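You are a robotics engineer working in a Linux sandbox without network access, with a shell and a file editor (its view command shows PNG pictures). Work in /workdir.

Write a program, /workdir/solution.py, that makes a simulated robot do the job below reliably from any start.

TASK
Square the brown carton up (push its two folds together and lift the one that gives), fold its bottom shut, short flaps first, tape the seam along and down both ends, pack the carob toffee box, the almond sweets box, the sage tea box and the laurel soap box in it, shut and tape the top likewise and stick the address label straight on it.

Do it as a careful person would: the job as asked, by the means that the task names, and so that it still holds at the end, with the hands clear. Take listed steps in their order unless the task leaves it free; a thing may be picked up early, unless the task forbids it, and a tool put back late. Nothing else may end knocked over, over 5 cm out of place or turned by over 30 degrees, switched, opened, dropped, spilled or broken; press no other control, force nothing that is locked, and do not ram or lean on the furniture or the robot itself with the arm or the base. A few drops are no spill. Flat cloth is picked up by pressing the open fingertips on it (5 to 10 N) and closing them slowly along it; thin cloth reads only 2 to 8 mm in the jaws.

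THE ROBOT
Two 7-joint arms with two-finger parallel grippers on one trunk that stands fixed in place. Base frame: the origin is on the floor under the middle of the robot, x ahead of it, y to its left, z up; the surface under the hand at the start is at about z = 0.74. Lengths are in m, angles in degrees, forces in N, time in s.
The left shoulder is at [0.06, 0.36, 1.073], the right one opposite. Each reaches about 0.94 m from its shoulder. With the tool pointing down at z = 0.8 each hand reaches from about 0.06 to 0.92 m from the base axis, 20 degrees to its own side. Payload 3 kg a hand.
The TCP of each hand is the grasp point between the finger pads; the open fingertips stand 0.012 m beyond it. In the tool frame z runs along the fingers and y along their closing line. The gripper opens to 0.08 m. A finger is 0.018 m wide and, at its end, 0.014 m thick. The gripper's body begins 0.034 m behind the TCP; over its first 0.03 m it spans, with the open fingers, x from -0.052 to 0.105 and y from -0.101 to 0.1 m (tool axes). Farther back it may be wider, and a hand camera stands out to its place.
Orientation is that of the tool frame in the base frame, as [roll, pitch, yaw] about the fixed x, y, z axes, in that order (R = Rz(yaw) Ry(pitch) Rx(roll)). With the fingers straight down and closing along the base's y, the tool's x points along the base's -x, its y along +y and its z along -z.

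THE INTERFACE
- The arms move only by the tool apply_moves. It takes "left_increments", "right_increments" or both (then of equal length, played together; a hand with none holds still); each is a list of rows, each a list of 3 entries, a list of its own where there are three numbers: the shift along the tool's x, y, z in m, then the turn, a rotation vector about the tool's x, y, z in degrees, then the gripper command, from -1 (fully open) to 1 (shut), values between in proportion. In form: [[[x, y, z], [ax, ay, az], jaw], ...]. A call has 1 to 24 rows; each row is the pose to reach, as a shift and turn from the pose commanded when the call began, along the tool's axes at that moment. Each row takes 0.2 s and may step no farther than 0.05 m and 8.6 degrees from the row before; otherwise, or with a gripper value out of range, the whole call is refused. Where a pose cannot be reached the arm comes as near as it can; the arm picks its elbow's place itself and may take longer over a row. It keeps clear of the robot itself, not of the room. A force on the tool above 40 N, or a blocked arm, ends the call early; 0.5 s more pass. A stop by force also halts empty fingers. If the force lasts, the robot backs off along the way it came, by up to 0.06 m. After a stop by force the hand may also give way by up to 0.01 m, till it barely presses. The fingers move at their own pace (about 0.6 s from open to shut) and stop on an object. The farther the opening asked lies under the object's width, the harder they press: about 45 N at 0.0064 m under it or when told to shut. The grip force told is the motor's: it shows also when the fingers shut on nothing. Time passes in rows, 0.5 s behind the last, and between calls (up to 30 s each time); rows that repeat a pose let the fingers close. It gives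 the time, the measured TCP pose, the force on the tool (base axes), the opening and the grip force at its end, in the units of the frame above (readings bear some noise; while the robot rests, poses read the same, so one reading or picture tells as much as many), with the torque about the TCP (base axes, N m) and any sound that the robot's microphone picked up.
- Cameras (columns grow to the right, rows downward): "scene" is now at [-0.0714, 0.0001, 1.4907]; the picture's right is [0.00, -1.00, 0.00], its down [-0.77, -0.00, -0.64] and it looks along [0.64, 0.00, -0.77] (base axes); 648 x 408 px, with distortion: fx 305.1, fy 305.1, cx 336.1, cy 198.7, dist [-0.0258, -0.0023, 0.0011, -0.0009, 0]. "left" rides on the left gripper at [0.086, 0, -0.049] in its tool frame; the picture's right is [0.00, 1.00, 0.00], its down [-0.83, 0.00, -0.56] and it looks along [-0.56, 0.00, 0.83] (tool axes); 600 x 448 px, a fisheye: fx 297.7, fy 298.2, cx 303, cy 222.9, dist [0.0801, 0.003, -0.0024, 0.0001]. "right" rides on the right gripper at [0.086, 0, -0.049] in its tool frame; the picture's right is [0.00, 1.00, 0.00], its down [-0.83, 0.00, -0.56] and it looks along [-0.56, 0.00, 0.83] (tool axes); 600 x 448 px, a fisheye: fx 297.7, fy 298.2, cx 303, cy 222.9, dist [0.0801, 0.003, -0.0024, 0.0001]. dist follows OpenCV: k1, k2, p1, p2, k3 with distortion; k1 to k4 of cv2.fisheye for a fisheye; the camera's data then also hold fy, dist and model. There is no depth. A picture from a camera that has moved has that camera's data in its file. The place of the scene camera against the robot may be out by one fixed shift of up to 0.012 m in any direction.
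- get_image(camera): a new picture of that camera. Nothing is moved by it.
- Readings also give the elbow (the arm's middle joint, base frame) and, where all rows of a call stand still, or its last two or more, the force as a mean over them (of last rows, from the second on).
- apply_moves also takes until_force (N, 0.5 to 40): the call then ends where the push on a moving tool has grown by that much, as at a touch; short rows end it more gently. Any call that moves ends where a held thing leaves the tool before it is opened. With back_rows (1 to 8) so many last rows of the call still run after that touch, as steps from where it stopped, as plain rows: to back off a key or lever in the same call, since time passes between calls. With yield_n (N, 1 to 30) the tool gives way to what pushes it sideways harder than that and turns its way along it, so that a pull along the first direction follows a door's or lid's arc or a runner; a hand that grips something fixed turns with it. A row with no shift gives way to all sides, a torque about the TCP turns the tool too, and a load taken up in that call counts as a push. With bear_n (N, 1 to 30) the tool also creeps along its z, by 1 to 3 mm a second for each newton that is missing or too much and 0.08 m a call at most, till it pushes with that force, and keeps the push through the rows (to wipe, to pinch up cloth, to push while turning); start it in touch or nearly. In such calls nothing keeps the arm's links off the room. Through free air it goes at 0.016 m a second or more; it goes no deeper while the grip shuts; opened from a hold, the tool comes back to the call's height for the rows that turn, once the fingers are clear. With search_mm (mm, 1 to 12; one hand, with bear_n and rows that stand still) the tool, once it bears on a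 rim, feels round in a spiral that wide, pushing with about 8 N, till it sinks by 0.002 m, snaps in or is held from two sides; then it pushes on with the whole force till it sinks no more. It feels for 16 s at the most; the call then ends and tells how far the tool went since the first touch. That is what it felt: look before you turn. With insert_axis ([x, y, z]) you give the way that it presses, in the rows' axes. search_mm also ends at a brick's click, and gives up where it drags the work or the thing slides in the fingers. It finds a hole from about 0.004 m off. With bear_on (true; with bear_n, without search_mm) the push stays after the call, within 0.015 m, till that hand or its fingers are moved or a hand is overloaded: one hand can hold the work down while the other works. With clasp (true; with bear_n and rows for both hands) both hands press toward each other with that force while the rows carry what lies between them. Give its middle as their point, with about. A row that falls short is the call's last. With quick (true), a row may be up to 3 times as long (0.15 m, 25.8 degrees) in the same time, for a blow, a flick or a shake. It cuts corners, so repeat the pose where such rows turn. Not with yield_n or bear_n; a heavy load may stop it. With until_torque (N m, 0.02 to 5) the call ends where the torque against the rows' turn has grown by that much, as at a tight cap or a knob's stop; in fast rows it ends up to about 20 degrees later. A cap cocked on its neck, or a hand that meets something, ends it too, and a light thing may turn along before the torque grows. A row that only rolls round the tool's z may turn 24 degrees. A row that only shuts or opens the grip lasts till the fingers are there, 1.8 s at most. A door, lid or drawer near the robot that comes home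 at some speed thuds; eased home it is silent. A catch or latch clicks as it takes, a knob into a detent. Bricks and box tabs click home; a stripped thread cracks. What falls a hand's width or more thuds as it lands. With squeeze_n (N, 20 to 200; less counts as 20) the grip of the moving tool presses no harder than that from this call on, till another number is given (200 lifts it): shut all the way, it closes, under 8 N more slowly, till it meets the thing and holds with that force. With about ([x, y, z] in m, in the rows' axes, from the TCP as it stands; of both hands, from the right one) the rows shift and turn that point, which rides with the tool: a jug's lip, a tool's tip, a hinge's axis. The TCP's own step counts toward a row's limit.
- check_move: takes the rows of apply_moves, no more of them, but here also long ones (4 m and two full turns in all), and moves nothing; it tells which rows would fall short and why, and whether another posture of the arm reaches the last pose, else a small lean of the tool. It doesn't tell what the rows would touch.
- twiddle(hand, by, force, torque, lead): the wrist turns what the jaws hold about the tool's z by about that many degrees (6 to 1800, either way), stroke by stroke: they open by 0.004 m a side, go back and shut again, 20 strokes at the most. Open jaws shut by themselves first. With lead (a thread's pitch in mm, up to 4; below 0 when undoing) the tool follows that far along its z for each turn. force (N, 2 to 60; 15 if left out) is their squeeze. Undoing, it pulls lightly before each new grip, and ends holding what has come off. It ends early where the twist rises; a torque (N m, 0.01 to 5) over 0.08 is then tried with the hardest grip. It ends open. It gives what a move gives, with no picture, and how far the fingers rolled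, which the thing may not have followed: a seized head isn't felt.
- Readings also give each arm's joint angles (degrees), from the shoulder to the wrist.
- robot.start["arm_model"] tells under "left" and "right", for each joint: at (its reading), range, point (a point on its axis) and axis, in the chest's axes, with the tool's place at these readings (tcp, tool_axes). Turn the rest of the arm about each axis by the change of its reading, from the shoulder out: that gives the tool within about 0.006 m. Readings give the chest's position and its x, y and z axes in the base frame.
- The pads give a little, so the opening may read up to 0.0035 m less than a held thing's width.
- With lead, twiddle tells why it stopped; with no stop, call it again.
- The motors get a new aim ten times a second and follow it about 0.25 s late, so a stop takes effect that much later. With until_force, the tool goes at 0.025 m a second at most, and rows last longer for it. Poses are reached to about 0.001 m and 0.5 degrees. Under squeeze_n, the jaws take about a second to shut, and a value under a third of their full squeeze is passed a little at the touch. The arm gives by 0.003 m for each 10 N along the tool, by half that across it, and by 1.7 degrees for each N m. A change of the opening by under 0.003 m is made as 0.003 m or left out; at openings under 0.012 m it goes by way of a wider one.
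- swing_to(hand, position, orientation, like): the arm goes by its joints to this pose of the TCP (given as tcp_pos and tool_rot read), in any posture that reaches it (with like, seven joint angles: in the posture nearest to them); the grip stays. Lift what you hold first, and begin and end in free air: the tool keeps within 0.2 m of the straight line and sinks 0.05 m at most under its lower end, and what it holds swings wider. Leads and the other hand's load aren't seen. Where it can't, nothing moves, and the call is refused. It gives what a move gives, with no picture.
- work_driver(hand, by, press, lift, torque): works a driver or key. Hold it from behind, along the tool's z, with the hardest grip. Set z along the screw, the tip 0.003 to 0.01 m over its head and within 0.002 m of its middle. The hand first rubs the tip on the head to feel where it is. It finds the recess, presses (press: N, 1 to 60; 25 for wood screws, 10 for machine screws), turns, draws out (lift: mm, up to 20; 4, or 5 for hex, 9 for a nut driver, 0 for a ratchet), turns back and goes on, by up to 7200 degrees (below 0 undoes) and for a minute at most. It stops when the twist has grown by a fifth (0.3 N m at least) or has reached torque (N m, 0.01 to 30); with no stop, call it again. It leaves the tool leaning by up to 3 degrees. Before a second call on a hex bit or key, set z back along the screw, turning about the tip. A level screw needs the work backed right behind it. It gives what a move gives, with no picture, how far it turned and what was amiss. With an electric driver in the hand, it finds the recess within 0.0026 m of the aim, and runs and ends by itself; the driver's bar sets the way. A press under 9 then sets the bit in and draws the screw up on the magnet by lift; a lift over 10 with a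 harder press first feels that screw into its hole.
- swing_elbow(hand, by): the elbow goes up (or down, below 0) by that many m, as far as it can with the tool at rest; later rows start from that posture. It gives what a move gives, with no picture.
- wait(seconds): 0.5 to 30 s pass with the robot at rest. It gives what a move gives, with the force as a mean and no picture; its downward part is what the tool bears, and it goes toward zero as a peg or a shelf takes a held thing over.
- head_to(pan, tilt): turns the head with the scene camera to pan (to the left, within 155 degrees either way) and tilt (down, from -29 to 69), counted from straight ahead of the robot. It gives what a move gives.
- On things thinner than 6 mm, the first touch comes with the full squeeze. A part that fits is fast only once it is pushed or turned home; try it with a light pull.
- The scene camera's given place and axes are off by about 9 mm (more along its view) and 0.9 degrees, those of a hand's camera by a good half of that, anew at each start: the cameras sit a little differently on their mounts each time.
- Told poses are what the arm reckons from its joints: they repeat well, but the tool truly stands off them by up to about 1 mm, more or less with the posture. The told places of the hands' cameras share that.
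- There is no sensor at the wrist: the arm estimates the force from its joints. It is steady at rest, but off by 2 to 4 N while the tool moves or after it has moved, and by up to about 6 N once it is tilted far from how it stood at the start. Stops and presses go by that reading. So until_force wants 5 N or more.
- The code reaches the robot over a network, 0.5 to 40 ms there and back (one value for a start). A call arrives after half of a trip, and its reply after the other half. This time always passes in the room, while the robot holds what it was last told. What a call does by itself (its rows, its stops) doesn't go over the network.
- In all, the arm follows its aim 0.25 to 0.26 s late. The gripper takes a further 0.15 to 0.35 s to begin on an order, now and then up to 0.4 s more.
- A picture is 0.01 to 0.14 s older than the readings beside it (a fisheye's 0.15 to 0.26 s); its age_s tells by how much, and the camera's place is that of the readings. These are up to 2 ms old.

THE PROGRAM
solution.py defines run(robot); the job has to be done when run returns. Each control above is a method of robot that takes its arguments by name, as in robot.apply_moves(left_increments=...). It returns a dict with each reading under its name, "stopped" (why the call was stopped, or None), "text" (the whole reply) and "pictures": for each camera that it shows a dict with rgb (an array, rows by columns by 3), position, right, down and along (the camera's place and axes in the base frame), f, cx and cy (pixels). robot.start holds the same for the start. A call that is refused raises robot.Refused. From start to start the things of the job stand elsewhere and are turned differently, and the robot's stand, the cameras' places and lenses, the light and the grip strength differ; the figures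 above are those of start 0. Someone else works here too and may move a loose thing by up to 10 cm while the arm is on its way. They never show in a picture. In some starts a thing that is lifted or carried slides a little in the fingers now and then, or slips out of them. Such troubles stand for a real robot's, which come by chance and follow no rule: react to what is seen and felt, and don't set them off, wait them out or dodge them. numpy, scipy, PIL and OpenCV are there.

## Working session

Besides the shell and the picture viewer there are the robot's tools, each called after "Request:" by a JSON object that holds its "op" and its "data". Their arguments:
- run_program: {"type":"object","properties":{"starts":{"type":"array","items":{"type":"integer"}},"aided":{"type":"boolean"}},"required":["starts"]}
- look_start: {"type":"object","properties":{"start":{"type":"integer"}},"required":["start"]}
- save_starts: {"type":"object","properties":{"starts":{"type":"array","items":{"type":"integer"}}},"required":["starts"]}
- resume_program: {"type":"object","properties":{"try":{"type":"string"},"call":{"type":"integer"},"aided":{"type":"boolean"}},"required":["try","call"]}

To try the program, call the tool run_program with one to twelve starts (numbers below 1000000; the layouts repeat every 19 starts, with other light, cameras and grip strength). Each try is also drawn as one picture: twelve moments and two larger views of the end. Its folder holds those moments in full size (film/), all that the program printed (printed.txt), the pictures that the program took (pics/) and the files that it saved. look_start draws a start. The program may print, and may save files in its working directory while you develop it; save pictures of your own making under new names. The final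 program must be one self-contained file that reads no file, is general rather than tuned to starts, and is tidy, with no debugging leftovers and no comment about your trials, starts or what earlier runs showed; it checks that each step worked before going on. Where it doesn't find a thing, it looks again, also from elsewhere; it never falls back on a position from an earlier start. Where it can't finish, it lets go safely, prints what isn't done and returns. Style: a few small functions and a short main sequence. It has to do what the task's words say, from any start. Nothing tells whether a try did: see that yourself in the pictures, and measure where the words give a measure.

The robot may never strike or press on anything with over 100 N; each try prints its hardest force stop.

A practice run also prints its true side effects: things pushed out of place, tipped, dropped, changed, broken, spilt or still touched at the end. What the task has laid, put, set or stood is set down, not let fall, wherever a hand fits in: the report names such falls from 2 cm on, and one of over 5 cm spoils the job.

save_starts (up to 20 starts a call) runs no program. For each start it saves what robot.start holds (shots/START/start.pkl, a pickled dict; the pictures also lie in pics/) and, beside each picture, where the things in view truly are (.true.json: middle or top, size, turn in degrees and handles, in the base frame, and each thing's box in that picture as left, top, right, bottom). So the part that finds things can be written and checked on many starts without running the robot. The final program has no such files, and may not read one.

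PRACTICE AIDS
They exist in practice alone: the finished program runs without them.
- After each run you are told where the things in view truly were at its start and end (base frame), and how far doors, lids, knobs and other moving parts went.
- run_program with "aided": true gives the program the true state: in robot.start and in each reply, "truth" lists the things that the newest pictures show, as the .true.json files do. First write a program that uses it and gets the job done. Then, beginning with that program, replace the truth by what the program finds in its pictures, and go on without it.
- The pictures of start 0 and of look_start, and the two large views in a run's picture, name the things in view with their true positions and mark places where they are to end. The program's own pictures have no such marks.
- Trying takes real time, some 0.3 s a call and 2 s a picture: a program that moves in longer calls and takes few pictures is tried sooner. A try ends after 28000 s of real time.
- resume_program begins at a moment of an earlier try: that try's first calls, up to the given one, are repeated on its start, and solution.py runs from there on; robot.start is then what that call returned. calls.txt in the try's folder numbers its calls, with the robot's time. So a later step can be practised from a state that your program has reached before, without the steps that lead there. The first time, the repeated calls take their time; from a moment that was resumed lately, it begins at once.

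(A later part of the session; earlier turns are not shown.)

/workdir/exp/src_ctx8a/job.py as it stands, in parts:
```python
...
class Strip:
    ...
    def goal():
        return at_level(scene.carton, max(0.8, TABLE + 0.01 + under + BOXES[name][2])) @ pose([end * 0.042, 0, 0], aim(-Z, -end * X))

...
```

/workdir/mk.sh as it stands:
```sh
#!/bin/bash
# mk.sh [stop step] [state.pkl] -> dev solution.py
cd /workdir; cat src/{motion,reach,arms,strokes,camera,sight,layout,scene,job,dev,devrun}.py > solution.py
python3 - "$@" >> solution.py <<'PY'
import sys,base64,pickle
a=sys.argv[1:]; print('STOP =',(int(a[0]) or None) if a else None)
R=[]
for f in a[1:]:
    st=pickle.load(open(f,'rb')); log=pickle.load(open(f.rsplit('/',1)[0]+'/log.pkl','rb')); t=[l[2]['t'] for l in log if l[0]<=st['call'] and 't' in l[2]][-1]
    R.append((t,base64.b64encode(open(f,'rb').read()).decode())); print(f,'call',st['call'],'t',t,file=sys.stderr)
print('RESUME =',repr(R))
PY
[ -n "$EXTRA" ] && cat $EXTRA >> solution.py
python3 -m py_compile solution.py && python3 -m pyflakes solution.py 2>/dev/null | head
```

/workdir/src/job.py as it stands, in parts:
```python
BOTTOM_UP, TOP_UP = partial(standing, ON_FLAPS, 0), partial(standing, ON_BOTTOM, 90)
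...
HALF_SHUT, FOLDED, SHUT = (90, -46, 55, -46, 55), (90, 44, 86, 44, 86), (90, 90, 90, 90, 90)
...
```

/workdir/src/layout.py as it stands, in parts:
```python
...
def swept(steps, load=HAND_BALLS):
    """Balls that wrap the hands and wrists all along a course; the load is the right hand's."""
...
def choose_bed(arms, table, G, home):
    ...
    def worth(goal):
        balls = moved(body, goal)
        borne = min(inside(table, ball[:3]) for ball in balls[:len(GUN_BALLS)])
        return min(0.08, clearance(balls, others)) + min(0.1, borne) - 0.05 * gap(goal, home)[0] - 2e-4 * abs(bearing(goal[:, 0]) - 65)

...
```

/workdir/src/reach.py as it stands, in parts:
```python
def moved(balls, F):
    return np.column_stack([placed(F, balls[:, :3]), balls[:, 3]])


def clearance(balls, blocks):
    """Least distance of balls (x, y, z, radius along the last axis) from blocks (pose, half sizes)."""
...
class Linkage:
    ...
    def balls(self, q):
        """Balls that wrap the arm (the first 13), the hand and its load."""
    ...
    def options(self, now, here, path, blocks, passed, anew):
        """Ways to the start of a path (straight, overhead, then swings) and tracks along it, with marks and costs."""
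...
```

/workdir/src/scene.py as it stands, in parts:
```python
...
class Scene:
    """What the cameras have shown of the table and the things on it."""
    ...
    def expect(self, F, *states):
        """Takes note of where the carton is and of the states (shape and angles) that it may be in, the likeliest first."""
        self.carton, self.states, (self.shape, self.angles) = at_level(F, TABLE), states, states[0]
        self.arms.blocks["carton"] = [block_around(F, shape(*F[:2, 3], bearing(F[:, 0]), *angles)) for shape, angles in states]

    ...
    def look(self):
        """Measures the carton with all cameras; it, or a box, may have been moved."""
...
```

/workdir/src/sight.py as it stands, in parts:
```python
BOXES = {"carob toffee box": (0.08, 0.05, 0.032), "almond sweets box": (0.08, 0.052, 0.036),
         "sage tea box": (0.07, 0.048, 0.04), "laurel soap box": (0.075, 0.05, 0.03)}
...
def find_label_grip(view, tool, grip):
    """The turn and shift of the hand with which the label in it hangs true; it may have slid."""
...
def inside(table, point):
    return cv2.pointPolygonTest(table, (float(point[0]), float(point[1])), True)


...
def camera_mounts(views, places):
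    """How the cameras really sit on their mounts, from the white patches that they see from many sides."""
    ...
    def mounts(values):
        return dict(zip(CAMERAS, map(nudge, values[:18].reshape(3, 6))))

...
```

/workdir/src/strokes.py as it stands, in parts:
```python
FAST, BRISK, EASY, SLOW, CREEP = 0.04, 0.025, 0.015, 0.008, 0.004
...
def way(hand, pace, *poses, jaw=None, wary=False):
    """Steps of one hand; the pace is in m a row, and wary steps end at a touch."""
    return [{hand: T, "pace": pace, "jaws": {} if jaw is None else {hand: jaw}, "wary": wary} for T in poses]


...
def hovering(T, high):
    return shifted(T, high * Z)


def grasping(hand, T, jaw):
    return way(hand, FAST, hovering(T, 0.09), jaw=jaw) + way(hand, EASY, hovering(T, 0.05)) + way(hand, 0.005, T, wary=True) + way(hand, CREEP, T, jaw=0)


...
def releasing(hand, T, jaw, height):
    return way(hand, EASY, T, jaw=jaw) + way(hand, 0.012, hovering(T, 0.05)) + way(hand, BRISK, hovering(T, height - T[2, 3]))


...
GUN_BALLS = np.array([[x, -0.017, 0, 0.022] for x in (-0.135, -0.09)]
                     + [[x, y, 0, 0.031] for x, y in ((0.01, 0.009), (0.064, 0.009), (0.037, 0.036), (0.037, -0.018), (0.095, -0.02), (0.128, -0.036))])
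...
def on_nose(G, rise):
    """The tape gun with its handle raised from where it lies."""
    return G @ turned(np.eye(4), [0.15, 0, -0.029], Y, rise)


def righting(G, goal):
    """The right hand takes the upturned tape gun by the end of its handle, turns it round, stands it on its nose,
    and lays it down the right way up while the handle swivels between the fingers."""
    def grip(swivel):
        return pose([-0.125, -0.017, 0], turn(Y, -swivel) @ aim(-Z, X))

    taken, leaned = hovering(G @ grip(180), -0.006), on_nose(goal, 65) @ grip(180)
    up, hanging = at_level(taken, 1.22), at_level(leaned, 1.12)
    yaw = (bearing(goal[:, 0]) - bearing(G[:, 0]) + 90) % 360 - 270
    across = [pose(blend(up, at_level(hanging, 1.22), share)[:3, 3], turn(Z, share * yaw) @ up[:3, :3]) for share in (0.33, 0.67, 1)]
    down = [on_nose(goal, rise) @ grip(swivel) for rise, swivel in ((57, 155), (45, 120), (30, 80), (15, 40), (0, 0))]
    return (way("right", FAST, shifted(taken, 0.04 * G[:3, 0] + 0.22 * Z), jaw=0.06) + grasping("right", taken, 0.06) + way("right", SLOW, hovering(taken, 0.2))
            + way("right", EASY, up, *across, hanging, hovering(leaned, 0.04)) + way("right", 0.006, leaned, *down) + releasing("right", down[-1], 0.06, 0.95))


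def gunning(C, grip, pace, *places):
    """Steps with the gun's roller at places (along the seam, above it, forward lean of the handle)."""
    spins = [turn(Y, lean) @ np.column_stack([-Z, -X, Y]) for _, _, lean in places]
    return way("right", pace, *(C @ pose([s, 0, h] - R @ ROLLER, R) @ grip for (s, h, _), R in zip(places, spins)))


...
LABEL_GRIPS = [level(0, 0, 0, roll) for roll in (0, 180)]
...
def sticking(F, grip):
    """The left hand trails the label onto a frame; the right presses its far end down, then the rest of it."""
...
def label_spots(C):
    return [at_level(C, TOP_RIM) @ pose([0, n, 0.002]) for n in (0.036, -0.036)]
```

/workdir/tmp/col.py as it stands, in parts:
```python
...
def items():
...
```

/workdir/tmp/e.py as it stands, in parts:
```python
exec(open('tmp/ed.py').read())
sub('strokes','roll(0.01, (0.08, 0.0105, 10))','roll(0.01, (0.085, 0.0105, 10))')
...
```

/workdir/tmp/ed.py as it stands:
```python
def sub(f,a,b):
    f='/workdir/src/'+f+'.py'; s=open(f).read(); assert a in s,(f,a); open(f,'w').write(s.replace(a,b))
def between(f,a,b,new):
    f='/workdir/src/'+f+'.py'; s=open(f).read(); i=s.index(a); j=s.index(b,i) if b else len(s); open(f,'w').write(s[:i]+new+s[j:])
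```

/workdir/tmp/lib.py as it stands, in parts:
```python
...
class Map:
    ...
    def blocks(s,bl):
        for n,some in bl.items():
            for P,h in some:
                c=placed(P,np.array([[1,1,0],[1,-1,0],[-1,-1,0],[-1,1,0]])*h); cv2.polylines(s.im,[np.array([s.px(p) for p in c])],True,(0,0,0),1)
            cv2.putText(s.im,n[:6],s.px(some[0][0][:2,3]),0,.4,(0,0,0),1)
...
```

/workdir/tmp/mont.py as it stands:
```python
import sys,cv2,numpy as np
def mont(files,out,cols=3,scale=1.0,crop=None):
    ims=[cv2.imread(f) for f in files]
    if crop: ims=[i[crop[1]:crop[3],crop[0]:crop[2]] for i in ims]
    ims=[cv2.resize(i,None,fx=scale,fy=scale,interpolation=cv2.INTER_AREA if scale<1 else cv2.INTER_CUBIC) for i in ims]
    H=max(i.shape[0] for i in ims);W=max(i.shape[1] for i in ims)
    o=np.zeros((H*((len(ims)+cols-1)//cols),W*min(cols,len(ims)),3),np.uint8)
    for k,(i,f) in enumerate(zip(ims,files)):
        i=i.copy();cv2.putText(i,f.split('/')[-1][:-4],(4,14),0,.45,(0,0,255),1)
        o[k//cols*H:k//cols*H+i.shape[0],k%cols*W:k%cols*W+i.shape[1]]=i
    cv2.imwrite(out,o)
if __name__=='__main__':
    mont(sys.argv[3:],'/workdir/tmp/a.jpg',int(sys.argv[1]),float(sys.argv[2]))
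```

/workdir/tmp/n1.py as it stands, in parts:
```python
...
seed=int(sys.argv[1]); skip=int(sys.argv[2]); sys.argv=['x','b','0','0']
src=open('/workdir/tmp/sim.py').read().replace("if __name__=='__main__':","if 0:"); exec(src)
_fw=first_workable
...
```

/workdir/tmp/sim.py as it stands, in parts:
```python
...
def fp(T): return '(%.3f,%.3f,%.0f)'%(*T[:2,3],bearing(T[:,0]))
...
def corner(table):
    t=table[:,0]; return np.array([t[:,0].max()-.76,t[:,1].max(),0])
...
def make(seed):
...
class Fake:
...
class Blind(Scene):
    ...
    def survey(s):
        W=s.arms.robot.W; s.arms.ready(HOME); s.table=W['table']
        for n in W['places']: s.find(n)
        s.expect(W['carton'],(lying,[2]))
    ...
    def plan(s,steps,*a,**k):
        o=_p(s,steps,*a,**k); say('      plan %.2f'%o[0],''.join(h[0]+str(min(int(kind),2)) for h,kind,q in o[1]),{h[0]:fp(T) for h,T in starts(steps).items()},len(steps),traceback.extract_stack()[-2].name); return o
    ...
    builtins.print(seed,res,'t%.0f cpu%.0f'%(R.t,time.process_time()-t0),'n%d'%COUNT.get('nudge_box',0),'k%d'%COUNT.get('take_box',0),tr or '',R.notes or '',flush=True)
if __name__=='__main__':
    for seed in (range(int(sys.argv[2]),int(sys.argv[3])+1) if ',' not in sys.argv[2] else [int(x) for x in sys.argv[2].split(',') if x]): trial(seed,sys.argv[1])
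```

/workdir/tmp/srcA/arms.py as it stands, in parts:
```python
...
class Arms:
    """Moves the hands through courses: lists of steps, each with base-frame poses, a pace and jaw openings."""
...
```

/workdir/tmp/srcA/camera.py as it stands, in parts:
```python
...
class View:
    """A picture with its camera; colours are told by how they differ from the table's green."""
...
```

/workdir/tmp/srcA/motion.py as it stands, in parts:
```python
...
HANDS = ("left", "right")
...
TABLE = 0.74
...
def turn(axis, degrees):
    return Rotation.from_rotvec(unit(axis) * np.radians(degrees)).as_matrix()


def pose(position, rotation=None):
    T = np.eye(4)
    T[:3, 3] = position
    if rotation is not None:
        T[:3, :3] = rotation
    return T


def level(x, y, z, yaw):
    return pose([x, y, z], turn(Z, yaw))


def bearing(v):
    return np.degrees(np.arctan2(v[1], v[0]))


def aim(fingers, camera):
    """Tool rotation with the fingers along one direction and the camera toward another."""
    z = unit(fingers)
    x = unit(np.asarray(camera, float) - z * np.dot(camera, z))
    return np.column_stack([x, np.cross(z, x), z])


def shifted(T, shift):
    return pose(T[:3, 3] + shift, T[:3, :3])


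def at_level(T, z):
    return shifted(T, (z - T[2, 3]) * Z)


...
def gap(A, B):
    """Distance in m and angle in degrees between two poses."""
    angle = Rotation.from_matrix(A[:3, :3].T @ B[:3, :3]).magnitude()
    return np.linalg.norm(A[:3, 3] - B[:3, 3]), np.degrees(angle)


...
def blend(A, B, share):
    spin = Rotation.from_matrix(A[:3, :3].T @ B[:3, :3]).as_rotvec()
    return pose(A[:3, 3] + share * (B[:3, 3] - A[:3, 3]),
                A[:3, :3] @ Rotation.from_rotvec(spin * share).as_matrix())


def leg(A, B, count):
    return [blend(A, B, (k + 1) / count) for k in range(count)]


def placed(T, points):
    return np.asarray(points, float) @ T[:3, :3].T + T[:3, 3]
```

```bash
cd /workdir; sed -E 's/ (bb|bt|bw|fb|lb|rb|rw|rt|lw|ft|lt)-?[0-9.]+//g' runs/099_start84/log.txt | grep -v "pic \|head_" | cut -c1-170
```

```text
#1 511s wait L[0.480 0.459 1.160] F[1.3 0.9 -1.9] w80 R[0.480 -0.461 1.159] F[0.6 0.5 -1.0] w0
#3 513s wait L[0.480 0.459 1.160] F[1.2 0.9 -1.9] w80 R[0.480 -0.461 1.159] F[0.5 0.6 -0.9] w0
  note leafle (0.742,-0.103,-1) 
  note label (0.586,0.064,2) err[-19 3] -1.4
  note tape g (0.586,-0.631,31) 
#6 514s apply L[0.480 0.510 1.160] F[0.6 -0.6 -1.6] w80
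#7 516s apply R[0.479 -0.510 1.160] F[-0.9 0.7 -0.5] w80
  WITHDRAW [] []
#8 518s apply R[0.479 -0.510 1.160] F[-0.1 1.1 -0.9] w60
#9 520s swing R[0.504 -0.661 1.137] F[-0.5 0.5 -0.6] w60 
#10 522s apply R[0.504 -0.661 0.983] F[0.5 -0.2 -0.6] w60
  enter right True dq [ 2  0 -2  0  0  0  0] [-32  -4  -2 114   0  71 -65]
#11 523s wait L[0.480 0.510 1.160] F[-0.4 -0.1 -1.0] w80 R[0.503 -0.661 0.983] F[0.3 -0.2 -0.3] w60
  ready 0 / 1 3.43 r2l0 0s
  note tape g (0.606,-0.658,32) err[3 -3] -0.5
  NOT POISED []
#13 524s apply R[0.525 -0.690 0.982] F[-0.8 -0.4 -1.0] w60 
#14 525s wait L[0.480 0.510 1.160] F[0.7 -0.5 -1.8] w80 R[0.525 -0.689 0.983] F[-0.8 -0.5 -1.0] w60 
  ready 0 / 1 3.61 r0l0 0s
  note tape g (0.605,-0.658,33) err[2 -2] 0.2
#16 527s apply R[0.492 -0.712 0.854] F[-1.0 -0.5 0.9] w60 
#17 528s apply R[0.492 -0.712 0.814] F[-0.2 1.2 -0.6] w60 
#18 531s apply R[0.492 -0.712 0.764] F[0.0 0.2 -0.4] w60 
#19 533s apply R[0.492 -0.712 0.763] F[-0.6 0.0 0.0] w22 
#21 535s wait L[0.480 0.510 1.160] F[0.5 -0.3 -1.9] w80 R[0.492 -0.712 0.763] F[-0.7 0.1 0.0] w22 
   gun [-124 -15 -3] [-29 1 2] [603 -656 767] 35.0 176 [0.14, 0.07, 0.34]
#23 538s apply R[0.491 -0.713 0.825] F[-0.2 0.0 -2.7] w22 
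   gun [-120 -16 30] [-29 1 11] [601 -660 795] 33.0 168 [0.31, 0.28, -0.06]
#25 540s apply R[0.491 -0.712 0.886] F[0.2 -0.1 -3.8] w22 
   gun [-109 -17 60] [-26 -0 19] [592 -666 827] 33.0 154 [0.13, 0.13, 0.0]
#27 542s apply R[0.491 -0.712 0.948] F[-0.6 -0.2 -3.7] w22 
   gun [-90 -17 90] [-21 -0 27] [576 -677 858] 33.0 138 [0.23, 0.19, 0.0]
#29 543s apply R[0.491 -0.712 0.963] F[-0.2 0.3 -2.8] w22 
   gun [-81 -17 98] [-19 0 29] [569 -681 866] 33.0 133 [0.23, 0.29, 0.08]
#31 545s apply R[0.490 -0.712 1.078] F[0.0 0.8 -4.1] w22 
   gun [-39 -17 126] [-7 0 38] [532 -705 952] 33.0 110 [0.04, 0.24, 0.07]
#33 548s apply R[0.490 -0.711 1.191] F[-1.5 0.9 -4.7] w22 
   gun [-38 -17 125] [-7 -0 37] [532 -705 1066] 33.0 110 [0.01, 0.08, 0.09]
#35 550s apply R[0.505 -0.653 1.220] F[-0.7 0.2 -4.4] w22 
   gun [-38 -17 125] [-6 0 37] [540 -674 1095] -7.0 110 [0.12, 0.05, 0.15]
#37 552s apply R[0.523 -0.572 1.220] F[-1.5 0.0 -5.3] w22 
   gun [-36 -17 126] [-6 -0 38] [523 -611 1094] -64.0 109 [0.46, -0.04, 0.16]
#39 554s apply R[0.540 -0.502 1.214] F[-0.7 0.2 -3.8] w22
   gun [-35 -17 126] [-6 1 37] [517 -513 1084] -112.0 101 [0.15, -0.12, 0.27]
#41 556s apply R[0.540 -0.503 1.164] F[-0.5 0.2 -4.0] w22
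   gun [-98 -17 95] [-28 0 33] [544 -456 1034] 63.0 74 [0.06, 0.18, 0.23]
#43 559s apply R[0.540 -0.503 1.106] F[-0.8 0.3 -4.8] w22
   gun [-145 -16 -23] [-54 0 -4] [542 -460 965] 64.0 77 [0.15, 0.13, 0.12]
#45 560s apply R[0.540 -0.503 1.041] F[-1.7 -0.6 -3.7] w22
   gun [-145 -17 -24] [-53 -0 -5] [542 -461 900] 63.0 77 [0.07, 0.3, 0.08]
#47 562s apply R[0.539 -0.508 1.000] F[-0.1 -0.5 0.0] w22
   gun [-144 -15 28] [-51 1 14] [561 -427 879] 62.0 58 [0.38, -0.09, 0.13]
#49 565s apply R[0.522 -0.544 0.981] F[0.1 0.8 -0.2] w22
   gun [-118 -17 92] [-43 0 36] [550 -447 869] 64.0 49 [0.24, -0.06, 0.12]
#51 567s apply R[0.505 -0.579 0.955] F[-0.1 0.6 -1.1] w22
   gun [-68 -16 134] [-26 -0 50] [539 -470 857] 64.0 41 [0.51, -0.06, 0.05]
#53 569s apply R[0.493 -0.607 0.923] F[-0.1 1.2 -1.6] w22
   gun [-9 -16 150] [-5 -0 56] [531 -487 841] 65.0 32 [0.36, -0.13, 0.23]
#55 571s apply R[0.481 -0.632 0.889] F[0.1 0.5 0.4] w22
   gun [50 -16 142] [16 0 55] [524 -502 824] 65.0 23 [0.3, 0.05, 0.25]
#57 574s apply R[0.472 -0.651 0.850] F[-0.6 0.0 -1.5] w22
   gun [105 -17 112] [39 0 46] [519 -511 805] 65.0 15 [0.31, -0.18, 0.25]
#59 576s apply R[0.467 -0.663 0.807] F[0.3 0.1 -1.6] w22
   gun [144 -16 61] [56 0 30] [517 -517 783] 64.0 6 [0.15, 0.0, 0.21]
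#61 578s apply R[0.464 -0.671 0.772] F[-0.3 -0.2 3.4] w22
   gun [154 -18 2] [61 -0 8] [513 -524 772] 65.0 4 [0.24, 0.14, 0.21]
#63 580s apply R[0.464 -0.671 0.774] F[-1.0 -0.7 -0.1] w60
#64 581s apply R[0.463 -0.671 0.819] F[-0.9 0.1 -0.6] w60
#65 583s apply R[0.463 -0.671 0.950] F[-0.2 -0.3 -1.3] w60
#66 584s wait L[0.480 0.510 1.160] F[0.1 -0.9 -1.6] w80 R[0.463 -0.671 0.950] F[-0.5 -0.4 -1.0] w60
#69 587s wait L[0.480 0.510 1.160] F[0.0 -0.9 -1.6] w80 R[0.463 -0.671 0.950] F[-0.3 -0.2 -1.3] w60
  note tape g (0.499,-0.511,65) err[-14 15] -0.4
#71 592s apply R[0.530 -0.485 0.942] F[-1.8 -0.3 0.1] w60
#72 593s wait L[0.480 0.510 1.160] F[1.1 -1.7 -2.4] w80 R[0.530 -0.485 0.942] F[-1.8 -0.2 0.4] w60
  ready 0 / 1 3.58 r0l0 0s
  note tape g (0.519,-0.524,66) err[6 2] 1.1
  NOT POISED []
#74 594s apply R[0.549 -0.498 0.944] F[-1.3 0.1 -0.4] w60
#75 595s wait L[0.480 0.510 1.160] F[-0.1 -1.9 -3.0] w80 R[0.549 -0.498 0.943] F[-0.3 -0.2 -0.1] w60
  ready 0 / 1 3.59 l0r0 0s
  note tape g (0.519,-0.524,65) err[6 2] 0.4
#77 596s apply R[0.519 -0.564 0.863] F[0.3 1.8 0.0] w60
#78 598s apply R[0.519 -0.564 0.823] F[-0.5 0.7 -0.3] w60
#79 600s apply R[0.520 -0.563 0.773] F[0.2 0.9 0.4] w60
#80 602s apply R[0.526 -0.549 0.773] F[0.1 -1.6 0.0] w30
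#81 604s apply R[0.526 -0.549 0.773] F[-0.3 -0.2 -0.5] w22
  grip [36 41 50] true [-27 18 7] ry6
#83 605s apply R[0.525 -0.549 0.812] F[-0.8 0.2 0.2] w0 stopped in row 5 (right hand): the held thing left the tool; the commanded pose is now the measured one
  FAILED a move was stopped (stopped in row 5 (right hand): the held thing left the tool; the commanded pose is now the measured one) run:2125 take_gun:1882 play:318 ['3.
Traceback (most recent call last):
  File "solution.py", line 2125, in run
    take_gun(scene); put_on_table(scene)
    ~~~~~~~~^^^^^^^
  File "solution.py", line 1882, in take_gun
    arms.play(steps[-2:])
    ~~~~~~~~~^^^^^^^^^^^^
  File "solution.py", line 318, in play
    raise Failed(f"a move was stopped ({stopped})")
<run_path>.Failed: a move was stopped (stopped in row 5 (right hand): the held thing left the tool; the commanded pose is now the measured one)
```

```bash
cd /workdir; cat > tmp/e1.py <<'EOF'
exec(open('tmp/ed.py').read())
between('strokes','def righting','def gunning','''def righting(G, goal):
    """The right hand lifts the upturned tape gun by the end of its handle, which swivels between the fingers,
    turns it round, stands it on its nose and lays it down the right way up."""
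    def grip(swivel, along=-0.13):
        return pose([along, -0.017, 0], turn(Y, -swivel) @ aim(-Z, X))

    taken, leaned = hovering(G @ grip(180, -0.121), -0.006), on_nose(goal, 65) @ grip(120)
    up, hanging = at_level(taken, 1.07), at_level(shifted(leaned, 0.06 * goal[:3, 0]), 1.07)
    yaw = (bearing(goal[:, 0]) - bearing(G[:, 0]) + 90) % 360 - 270
    across = [pose(blend(up, hanging, share)[:3, 3], turn(Z, share * yaw) @ up[:3, :3]) for share in (0.33, 0.67, 1)]
    down = [on_nose(goal, rise) @ grip(swivel) for rise, swivel in ((57, 108), (45, 90), (30, 70), (15, 50), (1, 30))]
    return (way("right", FAST, shifted(taken, 0.04 * G[:3, 0] + 0.22 * Z), jaw=0.06) + grasping("right", taken, 0.06) + way("right", SLOW, up)
            + way("right", EASY, *across, hanging, hovering(hanging, -0.03)) + way("right", 0.006, leaned, *down) + releasing("right", down[-1], 0.06, 0.95))


''')
sub('layout','''        balls = moved(body, goal)
        borne = min(inside(table, ball[:3]) for ball in balls[:len(GUN_BALLS)])
        return min(0.08, clearance(balls, others)) + min(0.1, borne) -''','''        hanging = np.array([[*T[:2, 3], 0.85, 0.05] for T in leg(G @ pose(-0.12 * X), goal @ pose(0.1 * X), 6)])
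        room = min(0.08, clearance(moved(body, goal), others)) + min(0.08, clearance(hanging, others))
        borne = min(0.1, *(inside(table, point) for point in placed(goal, GUN_BALLS[:, :3])))
        return room + borne -''')
EOF
python3 tmp/e1.py; sed -i 's/take_gun(scene); put_on_table(scene)/insist(take_gun, scene); put_on_table(scene)/' tmp/x.py; EXTRA=tmp/x.py ./mk.sh 0
```

```text
(no output)
```

Request:
{"op": "resume_program", "data": {"try": "097_start84", "call": 325, "aided": true}}

```text
start 84: the program ran to its end; ended at 615 s after 84 calls; force stops 0; side effects: none; picture: runs/100_start84/film.png
truly, at the start (base frame, m): brown carton middle [0.485, -0.14, 0.742], turned -119.0 degrees; carob toffee box middle [0.36, 0.062, 0.756], turned -75.0 degrees; brown carton inside top [0.451, -0.121, 0.818], turned -119.0 degrees; almond sweets box middle [0.424, 0.171, 0.758], turned 0.0 degrees; sage tea box middle [0.429, 0.303, 0.76], turned -130.0 degrees; laurel soap box middle [0.499, 0.069, 0.755], turned -133.0 degrees; address label middle [0.605, 0.061, 0.815], turned -87.0 degrees; brown carton left top flap middle [0.567, -0.157, 0.748], turned to 0.0 degrees (shut 90.0, open 0.0); brown carton front top flap middle [0.558, -0.181, 0.742], turned to 0.0 degrees (shut 90.0, open 0.0); brown carton left wall middle [0.497, -0.118, 0.748], turned to 2.0 degrees (shut 90.0, open 0.0); brown carton back top flap middle [0.485, -0.312, 0.751], turned to 0.0 degrees (shut 90.0, open 0.0); brown carton back wall middle [0.412, -0.271, 0.751], turned to 178.0 degrees (shut 90.0, open 0.0); leaflet middle [0.81, -0.104, 0.873], turned -91.0 degrees; brown carton left bottom flap middle [0.428, -0.079, 0.748], turned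 to 0.0 degrees (shut 90.0, open 0.0); label feeder middle [0.631, 0.063, 0.777], turned -87.0 degrees; brown carton front bottom flap middle [0.412, -0.099, 0.742], turned to 0.0 degrees (shut 90.0, open 0.0)
truly, at the end (base frame, m): brown carton middle [0.396, -0.112, 0.861], turned -137.0 degrees; carob toffee box middle [0.562, 0.259, 0.756], turned 0.0 degrees; almond sweets box middle [0.54, 0.38, 0.758], turned 0.0 degrees; sage tea box middle [0.429, 0.303, 0.76], turned -130.0 degrees; laurel soap box middle [0.693, 0.278, 0.755], turned 3.0 degrees; address label middle [0.605, 0.061, 0.815], turned -87.0 degrees; red tape gun middle [0.548, -0.537, 0.769], turned -4.0 degrees; brown carton back wall middle [0.496, -0.229, 0.861], turned to 92.3 degrees (shut 90.0, open 0.0); brown carton back top flap middle [0.495, -0.228, 0.778], turned to 1.8 degrees (shut 90.0, open 0.0); brown carton right wall middle [0.371, -0.24, 0.861], turned to 87.7 degrees (shut 90.0, open 0.0); brown carton back bottom flap middle [0.476, -0.207, 0.932], turned to 49.4 degrees (shut 90.0, open 0.0); brown carton right bottom flap middle [0.4, -0.215, 0.904], turned to 88.6 degrees (shut 90.0, open 0.0); brown carton right top flap middle [0.371, -0.239, 0.782], turned to -0.0 degrees (shut 90.0, open 0.0); brown carton left bottom flap middle [0.492, -0.126, 0.904], turned to 88.4 degrees (shut 90.0, open 0.0); brown carton front bottom flap middle [0.413, -0.131, 0.936], turned to 41.9 degrees (shut 90.0, open 0.0)
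truly, parts that move: brown carton left top flap turns from 90 (shut) to 0 (open) degrees: 0 at the start, 0 to 0 on the way, 0 at the end; brown carton front top flap turns from 90 (shut) to 0 (open) degrees: 0 at the start, 0 to 0 on the way, 0 at the end; brown carton left wall turns from 90 (shut) to 0 (open) degrees: 2 at the start, 2 to 87.7 on the way, 87.7 at the end; brown carton back top flap turns from 90 (shut) to 0 (open) degrees: 0 at the start, 0 to 1.8 on the way, 1.8 at the end; brown carton back wall turns from 90 (shut) to 0 (open) degrees: 178 at the start, 92.3 to 178 on the way, 92.3 at the end; brown carton left bottom flap turns from 90 (shut) to 0 (open) degrees: 0 at the start, 0 to 88.4 on the way, 88.4 at the end; brown carton front bottom flap turns from 90 (shut) to 0 (open) degrees: 0 at the start, 0 to 41.9 on the way, 41.9 at the end; brown carton back bottom flap turns from 90 (shut) to 0 (open) degrees: 49.4 at the start, 49.4 to 49.4 on the way, 49.4 at the end
```

```bash
cd /workdir; sed -E 's/ (bb|bt|bw|fb|lb|rb|rw|rt|lw|ft|lt)-?[0-9.]+//g' runs/100_start84/log.txt | grep  "gun\|note\|FAIL\|heard\|thud" | cut -c1-120
```

```text
  note leafle (0.742,-0.103,-1) 
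  note label (0.586,0.064,2) err[-19 3] -1.4
  note tape g (0.586,-0.631,31) 
  note tape g (0.606,-0.658,33) err[1 -2] -0.4
  note tape g (0.606,-0.658,33) err[2 -2] 0.1
   gun [-120 -15 -4] [-27 1 2] [604 -657 767] 34.0 176 [0.17, 0.02, 0.32]
   gun [-117 -17 29] [-25 0 10] [602 -660 796] 33.0 168 [0.1, 0.19, 0.0]
   gun [-107 -17 59] [-23 1 17] [593 -666 830] 33.0 153 [0.23, 0.19, 0.0]
   gun [-85 -17 91] [-17 -0 25] [575 -678 861] 33.0 136 [0.1, 0.32, 0.07]
   gun [-38 -17 123] [-6 0 35] [535 -704 891] 34.0 109 [0.07, 0.4, 0.11]
   gun [-37 -17 124] [-6 0 36] [535 -704 946] 34.0 109 [0.01, 0.23, 0.13]
   gun [-36 -17 124] [-5 -0 36] [549 -641 946] -21.0 109 [0.26, 0.11, 0.14]
   gun [-35 -18 124] [-5 -0 35] [538 -550 946] -80.0 108 [0.14, 0.01, 0.03]
   gun [-34 -17 124] [-5 -0 36] [555 -434 942] 65.0 88 [0.13, -0.07, 0.17]
   gun [-83 -17 104] [-22 -0 33] [566 -410 913] 65.0 76 [0.03, 0.12, 0.15]
   gun [-83 -17 105] [-22 -0 33] [550 -444 892] 65.0 75 [0.34, 0.05, 0.19]
   gun [-53 -17 123] [-12 0 39] [545 -456 883] 64.0 62 [0.47, -0.02, 0.16]
   gun [-21 -17 132] [-3 0 40] [536 -476 874] 64.0 53 [0.22, -0.04, 0.17]
   gun [11 -18 134] [6 -1 40] [526 -495 860] 64.0 43 [0.45, -0.2, 0.25]
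   gun [41 -17 128] [15 -0 38] [519 -510 844] 65.0 33 [0.26, -0.32, 0.1]
   gun [67 -17 116] [22 -1 34] [512 -523 825] 65.0 23 [0.21, 0.1, 0.23]
   gun [90 -18 100] [28 -0 29] [506 -535 804] 65.0 14 [0.26, -0.08, 0.24]
   gun [110 -18 76] [34 -1 23] [503 -542 781] 65.0 5 [0.49, -0.16, 0.29]
   gun [116 -17 67] [36 -0 20] [502 -545 772] 65.0 1 [0.32, -0.18, 0.35]
  note tape g (0.498,-0.548,66) err[-5 -2] -0.4
  note tape g (0.509,-0.545,66) err[6 1] 0.2
  note tape g (0.549,-0.540,-4) err[1 -3] 0.3
```

```bash
cd /workdir; ls runs/097_start82/pics/*.png | tail -12 | tr '\n' ' '; grep -n "get_image\|swing\|wait" runs/097_start82/calls.txt | tail -32 | cut -d: -f2 | tr '\n' ';'; python3 tmp/mont.py 3 0.7 $(ls runs/097_start82/pics/*.png | tail -6); sed -n '/^LABEL_GRIPS/,$p' src/strokes.py; sed -n '/^def white_patches/,/^def find_upturned/p' src/sight.py
```

```text
runs/097_start82/pics/583_right.png runs/097_start82/pics/584_left.png runs/097_start82/pics/585_scene.png runs/097_start82/pics/645_left.png runs/097_start82/pics/646_scene.png runs/097_start82/pics/647_scene.png runs/097_start82/pics/657_right.png runs/097_start82/pics/660_left.png runs/097_start82/pics/674_right.png runs/097_start82/pics/675_left.png runs/097_start82/pics/676_right.png runs/097_start82/pics/677_scene.png 526 846.4 s get_image;532 855.3 s get_image;535 859.6 s get_image;537 865.7 s swing_to;540 876.2 s swing_to;542 879.4 s wait;543 879.4 s get_image;544 879.5 s get_image;545 879.6 s get_image;603 959.4 s wait;604 959.4 s get_image;605 959.5 s get_image;606 960.0 s get_image;609 968.2 s wait;615 980.0 s wait;616 980.0 s get_image;618 986.6 s wait;619 986.7 s get_image;626 1004.5 s swing_to;627 1007.2 s swing_to;630 1012.8 s wait;631 1012.8 s get_image;632 1013.1 s get_image;633 1013.2 s get_image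;634 1013.3 s get_image;645 1038.9 s wait;658 1060.2 s wait;671 1079.5 s wait;684 1094.9 s wait;697 1109.5 s wait;710 1123.2 s wait;723 1137.1 s wait;LABEL_GRIPS = [level(0, 0, 0, roll) for roll in (0, 180)]


def slanted(F, grip, *places):
    """Poses of a hand that points down at half a right angle along a frame's x, its jaws one above the other."""
    return [F @ pose([s, 0, h], aim(X - Z, Y)) @ grip for s, h in places]


def peeling(L, grip):
    """The left hand takes the label by the end that juts out from the feeder and draws it off."""
    poses = slanted(L, grip, (-0.11, 0.1), (-0.08, 0.03), (-0.049, 0.0145), (-0.085, 0.06), (-0.105, 0.15))
    return (way("left", FAST, poses[0], jaw=0.05) + way("left", EASY, poses[1]) + way("left", 0.006, poses[2])
            + way("left", CREEP, *poses[2:4], jaw=0) + way("left", SLOW, poses[4]))


def sticking(F, grip):
    """The left hand trails the label onto a frame; the right presses its far end down, then the rest of it."""
    def tips(s, h):
        return leaning(F, [s, 0, h], turn(Z, 35) @ X, 15, FINGER)

    def dab(s):
        return (way("right", EASY, tips(s, 0.02), jaw=0.03) + way("right", CREEP, tips(s, 0.004)) + way("right", 0.0012, tips(s, -0.0025))
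                + way("right", EASY, tips(s, 0.02)))

    poses = slanted(F, grip, (-0.016, 0.125), (-0.016, 0.098), (-0.034, 0.069), (-0.046, 0.045), (-0.049, 0.03), (-0.078, 0.027), (-0.088, 0.06))
    return (way("left", EASY, poses[0]) + way("right", FAST, tips(0.1, 0.13), jaw=0.08) + way("left", SLOW, *poses[1:5]) + dab(0.04)[:3]
            + way("left", CREEP, *poses[4:6], jaw=0.014) + way("left", BRISK, poses[6], shifted(poses[6], 0.17 * Y + 0.12 * Z))
            + dab(0.04)[3:] + dab(0) + dab(-0.04) + way("right", BRISK, tips(0.04, 0.13), jaw=0.08))


def label_spots(C):
    return [at_level(C, TOP_RIM) @ pose([0, n, 0.002]) for n in (0.036, -0.036)]
def white_patches(view, z, length, width, slack):
    """Poses of the white patches of about a size, the best match first."""
    white = (view.light > 0.2) & (view.mask("table") == 0)
    found = [(max(abs(a / length - 1), abs(b / width - 1)), T) for T, a, b in view.blobs(white.astype(np.uint8), z)]
    return [T for off, T in sorted(found, key=lambda patch: patch[0]) if off < slack]


def find_box(view, name, slack=0.16, floor=TABLE):
    """The middle of a box's top, known by the white oval on it and the colour around that."""
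    length, width, height = BOXES[name]
    ring = [[r * length * np.cos(a), r * width * np.sin(a), 0] for r in (0.48, 0.55, 0.62, 0.7) for a in np.arange(0, 6.28, 0.2)]
    for T in white_patches(view, floor + height, 0.89 * length, 0.76 * width, slack):
        votes = {other: view.sample(view.mask(other), placed(T, ring)).sum() for other in BOXES}
        if max(votes, key=votes.get) == name and votes[name] > 6:
            return T


def find_label(view, slack=0.12):
    """The middle of the label on its feeder, x toward the feeder's back."""
    for T in white_patches(view, LABEL_HEIGHT, 0.132, 0.088, slack):
        behind, before = (np.median(view.sample(view.light, placed(T, [[s * 0.068, y, 0] for y in (-0.02, 0, 0.02)]))) for s in (1, -1))
        if min(behind, before) < -0.3:
            return T if T[0, 0] > 0 else T @ level(0, 0, 0, 180)


def match_label(view, near):
    """The pose near another at which the label's rim shows best, white within and darker without."""
    def rim(out):
        return ([[x, g * (0.038 + out), 0] for x in np.linspace(-0.03, 0.05, 9) for g in (1, -1)]
                + [[0.057 + out, y, 0] for y in np.linspace(-0.03, 0.03, 9)])

    shifts = np.arange(-0.021, 0.022, 0.003)
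    tries = [near @ level(x, y, 0, yaw) for x in shifts for y in shifts for yaw in range(-24, 25, 2)]
    inner, outer = (view.sample(view.light, np.array([placed(T, rim(out)) for T in tries])) for out in (-0.002, 0.002))
    shown = np.clip((inner - outer) / 0.3, 0, 1).mean(1)
    best = [T for T, share in zip(tries, shown) if share > max(0.6, shown.max() - 0.03)]
    return reduce(lambda mean, k: blend(mean, best[k], 1 / (k + 1)), range(len(best)), near) if best else None


def find_label_grip(view, tool, grip):
    """The turn and shift of the hand with which the label in it hangs true; it may have slid."""
    usual = tool @ np.linalg.inv(grip)
    hanging = level(*usual[:3, 3], bearing(usual[:, 2])) @ pose([0.034, 0, -0.048], turn(Y, 57))
    found = match_label(view, hanging)
    if found is not None:
        off = np.linalg.inv(hanging) @ found
        return np.linalg.inv(usual) @ hanging @ np.linalg.inv(level(0, off[1, 3], 0, bearing(off[:, 0]))) @ np.linalg.inv(hanging) @ tool


def find_upturned_gun(view):
```

View /workdir/tmp/a.jpg

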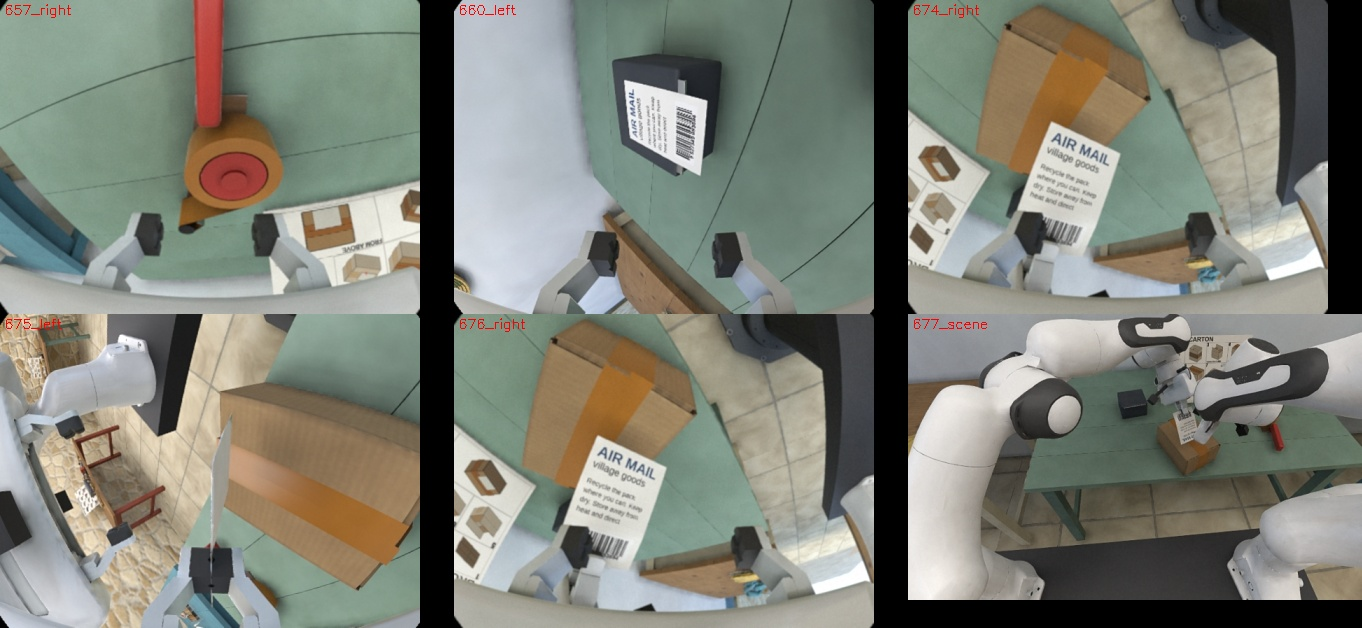

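```bash
cd /workdir; sed -n '/^def parts/,/^def duo/p;/^def blame/,/^def pics/p' tmp/lib.py; cat > tmp/g3.py <<'EOF'
import sys,json
from PIL import Image
sys.argv=['x','b','0','0']
exec(open('/workdir/tmp/sim.py').read().replace("if __name__=='__main__':","if 0:")); P=builtins.print
def V(f):
    d=json.load(open(f[:-4]+'.json')); d['rgb']=np.array(Image.open(f).convert('RGB')); return View(d,f[:-4].split('_')[-1])
W,rng=make(6); R=Fake(W,rng,0,0); R.scene=type('S',(),dict(step='',shape=lying,busy=False)); arms=Arms(R); arms.keep_in_touch=lambda:None; sc=R.scene=Blind(arms); sc.survey()
for b in BOXES: arms.blocks.pop(b)
P({k:fp(v) for k,v in sc.places.items()},corner(sc.table))
C=level(.507,-.229,TABLE,-157); sc.expect(C,(TOP_UP,SHUT))
CAM = pose([.086,0,-.049],np.array([[0, 1, 0], [-.8266, 0, -.5628], [-.5628, 0, .8266]]).T)
tool=V('runs/097_start82/pics/675_left.png').told@np.linalg.inv(CAM); tool[:3,:3]=Rotation.from_matrix(tool[:3,:3]).as_matrix()
for g in LABEL_GRIPS:
    P([np.round(gap(tool,sticking(F,g)[0]['left']),3) for F in label_spots(C)],[round(float(arms.plan(sticking(F,g),['carton'])[0]),2) for F in label_spots(C)])
    m=find_label_grip(V('runs/097_start82/pics/674_right.png'),tool,g)
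    if m is not None: P(np.round(gap(m,g),4),[round(float(arms.plan(sticking(F,m),['carton'])[0]),2) for F in label_spots(C)])
    for F in label_spots(C):
        o=[arms.options(h,sticking(F,g),['carton'],True) for h in HANDS]; P('  marks',[x['marks'].max().round(2) for x in o],'leaflet',clearance(swept(sticking(F,g)),arms.blocks['leaflet']).round(3))
EOF
OMP_NUM_THREADS=1 python3 tmp/g3.py
```

```text
def parts(L,q,path,blocks=()):
    out=[]; k=0
    for k,(A,B) in enumerate(zip(path,path[1:])):
        d,an=gap(A,B); c=int(np.ceil(max(d/.03,an/6)))
        for i in range(c):
            b=q; q,miss=L.toward(q,blend(A,B,(i+1)/c),3); bl=L.balls(q); arm,hand=bl[:,:13],bl[:,13:]
            out.append((k+1,np.column_stack([(np.minimum(q-L.limits[0],L.limits[1]-q)-1)/15,1-miss/.002,clearance(arm,ROOM+list(blocks))/.04,clearance(hand,list(blocks)+[L.column])/.02,apart(arm[:,:5],hand)/.03,2-np.abs(q-b).max(1)/18]),q))
    return out
NM=['j1','j2','j3','j4','j5','j6','j7','miss','room','hand','self','jump']
def why(L,path,blocks=(),count=400):
    q=L.postures(path[0],count)
    if not len(q): return -9,'none'
    o=parts(L,q,path,blocks); M=np.array([x[1] for x in o]); best=M.min((0,2)).argmax(); m=M[:,best]; t,c=np.unravel_index(m.argmin(),m.shape)
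    return max(m.min(),-9),'%s@%d'%(NM[c],o[t][0])
def duo(a,steps,blocks=(),count=300):
def blame(a,steps,touched=('carton',)):
    for name,bl in a.blocks.items():
        if name not in touched:
            c=float(clearance(swept(steps),bl))
            if c<.03: print('  near',name,round(c,3))
    print('  duo',duo(a,steps,blocks_without(a,*touched)))
def pics(run):
{'leaflet': '(0.812,-0.393,-3)', 'label': '(0.754,-0.032,7)', 'tape gun': '(0.611,-0.637,-15)', 'carob toffee box': '(0.448,0.021,108)', 'almond sweets box': '(0.530,0.203,47)', 'sage tea box': '(0.612,-0.045,144)', 'laurel soap box': '(0.553,0.067,163)'} [0.38  0.405 0.   ]
[array([  0.071, 179.69 ]), array([  0.002, 179.69 ])] [-34.17, 2.74]
[0.003 0.   ] [-44.51, 2.74]
  marks [np.float64(-34.17), np.float64(1.0)] leaflet 0.132
  marks [np.float64(0.72), np.float64(0.92)] leaflet 0.171
[array([0.071, 0.382]), array([0.002, 0.382])] [-30.41, 3.17]
[0.003 0.   ] [-31.95, 3.12]
  marks [np.float64(-30.41), np.float64(1.0)] leaflet 0.139
  marks [np.float64(0.84), np.float64(0.92)] leaflet 0.174
```

```bash
cd /workdir; sed -n 619,660p runs/097_start82/calls.txt | tr '\n' ';'; echo; cat >> tmp/g3.py <<'EOF'
S=Scene(arms); S.table=sc.table; S.places=sc.places; S.expect(C,(TOP_UP,SHUT))
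S.view=lambda c,g=None: V('runs/097_start82/pics/%s.png'%dict(left='675_left',right='676_right',scene='677_scene')[c])
import glob
fs=sorted(glob.glob('runs/097_start82/pics/0[1-6]*.png')); P([f[-14:] for f in fs])
S.mounts=camera_mounts([V(f) for f in fs if 'scene' not in f]+[V([f for f in fs if 'scene' in f][0])],S.places) 
def VV(c,g=None):
    v=V('runs/097_start82/pics/%s.png'%dict(left='675_left',right='676_right',scene='677_scene')[c]); v.pose=v.told@S.mounts[c]; return v
S.view=VV
_f=fit_carton
def fit_carton(*a):
    o=_f(*a); P('  fit',o[0],o[1]); return o
S.look(); P(fp(S.carton),S.angles)
m=find_label_grip(VV('right'),tool,LABEL_GRIPS[1]); P(gap(m,LABEL_GRIPS[1]))
P([round(float(arms.plan(sticking(F,m),['carton'])[0]),2) for F in label_spots(S.carton)], arms.blocks['carton'][0][1])
EOF
OMP_NUM_THREADS=1 python3 tmp/g3.py | tail -n +10
```

```text
619 986.7 s get_image;620 987.5 s apply_moves;621 989.2 s apply_moves;622 991.0 s apply_moves;623 996.5 s apply_moves;624 999.5 s apply_moves;625 1001.6 s apply_moves;626 1004.5 s swing_to;627 1007.2 s swing_to;628 1008.8 s apply_moves;629 1011.7 s apply_moves;630 1012.8 s wait;631 1012.8 s get_image;632 1013.1 s get_image;633 1013.2 s get_image;634 1013.3 s get_image;635 1019.9 s apply_moves;636 1023.6 s apply_moves;637 1026.2 s apply_moves;638 1028.3 s apply_moves;639 1030.2 s apply_moves;640 1031.5 s apply_moves;641 1033.5 s apply_moves;642 1034.8 s apply_moves;643 1036.8 s apply_moves;644 1037.9 s apply_moves;645 1038.9 s wait;646 1041.3 s apply_moves;647 1044.4 s apply_moves;648 1045.8 s apply_moves;649 1047.5 s apply_moves;650 1049.3 s apply_moves;651 1050.7 s apply_moves;652 1052.5 s apply_moves;653 1053.9 s apply_moves;654 1055.5 s apply_moves;655 1056.8 s apply_moves;656 1058.0 s apply_moves;657 1059.1 s apply_moves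;658 1060.2 s wait;659 1062.5 s apply_moves;660 1064.8 s apply_moves;
['s/012_left.png', 's/016_left.png', 's/019_left.png', 's/023_left.png', 's/027_left.png', '/035_right.png', '/038_right.png', '/042_right.png', '/045_right.png', '/049_right.png', '/057_scene.png']
  fit [   0.51    -0.228 -157.701   93.163   83.742   90.     103.413   95.811] 0.7678571428571429
(0.510,-0.228,-158) [ 93.163  83.742  90.    103.413  95.811]
(np.float64(0.007367624837418936), np.float64(1.3333333333333353))
[-37.81, -6.29] [0.108 0.079 0.054]
```

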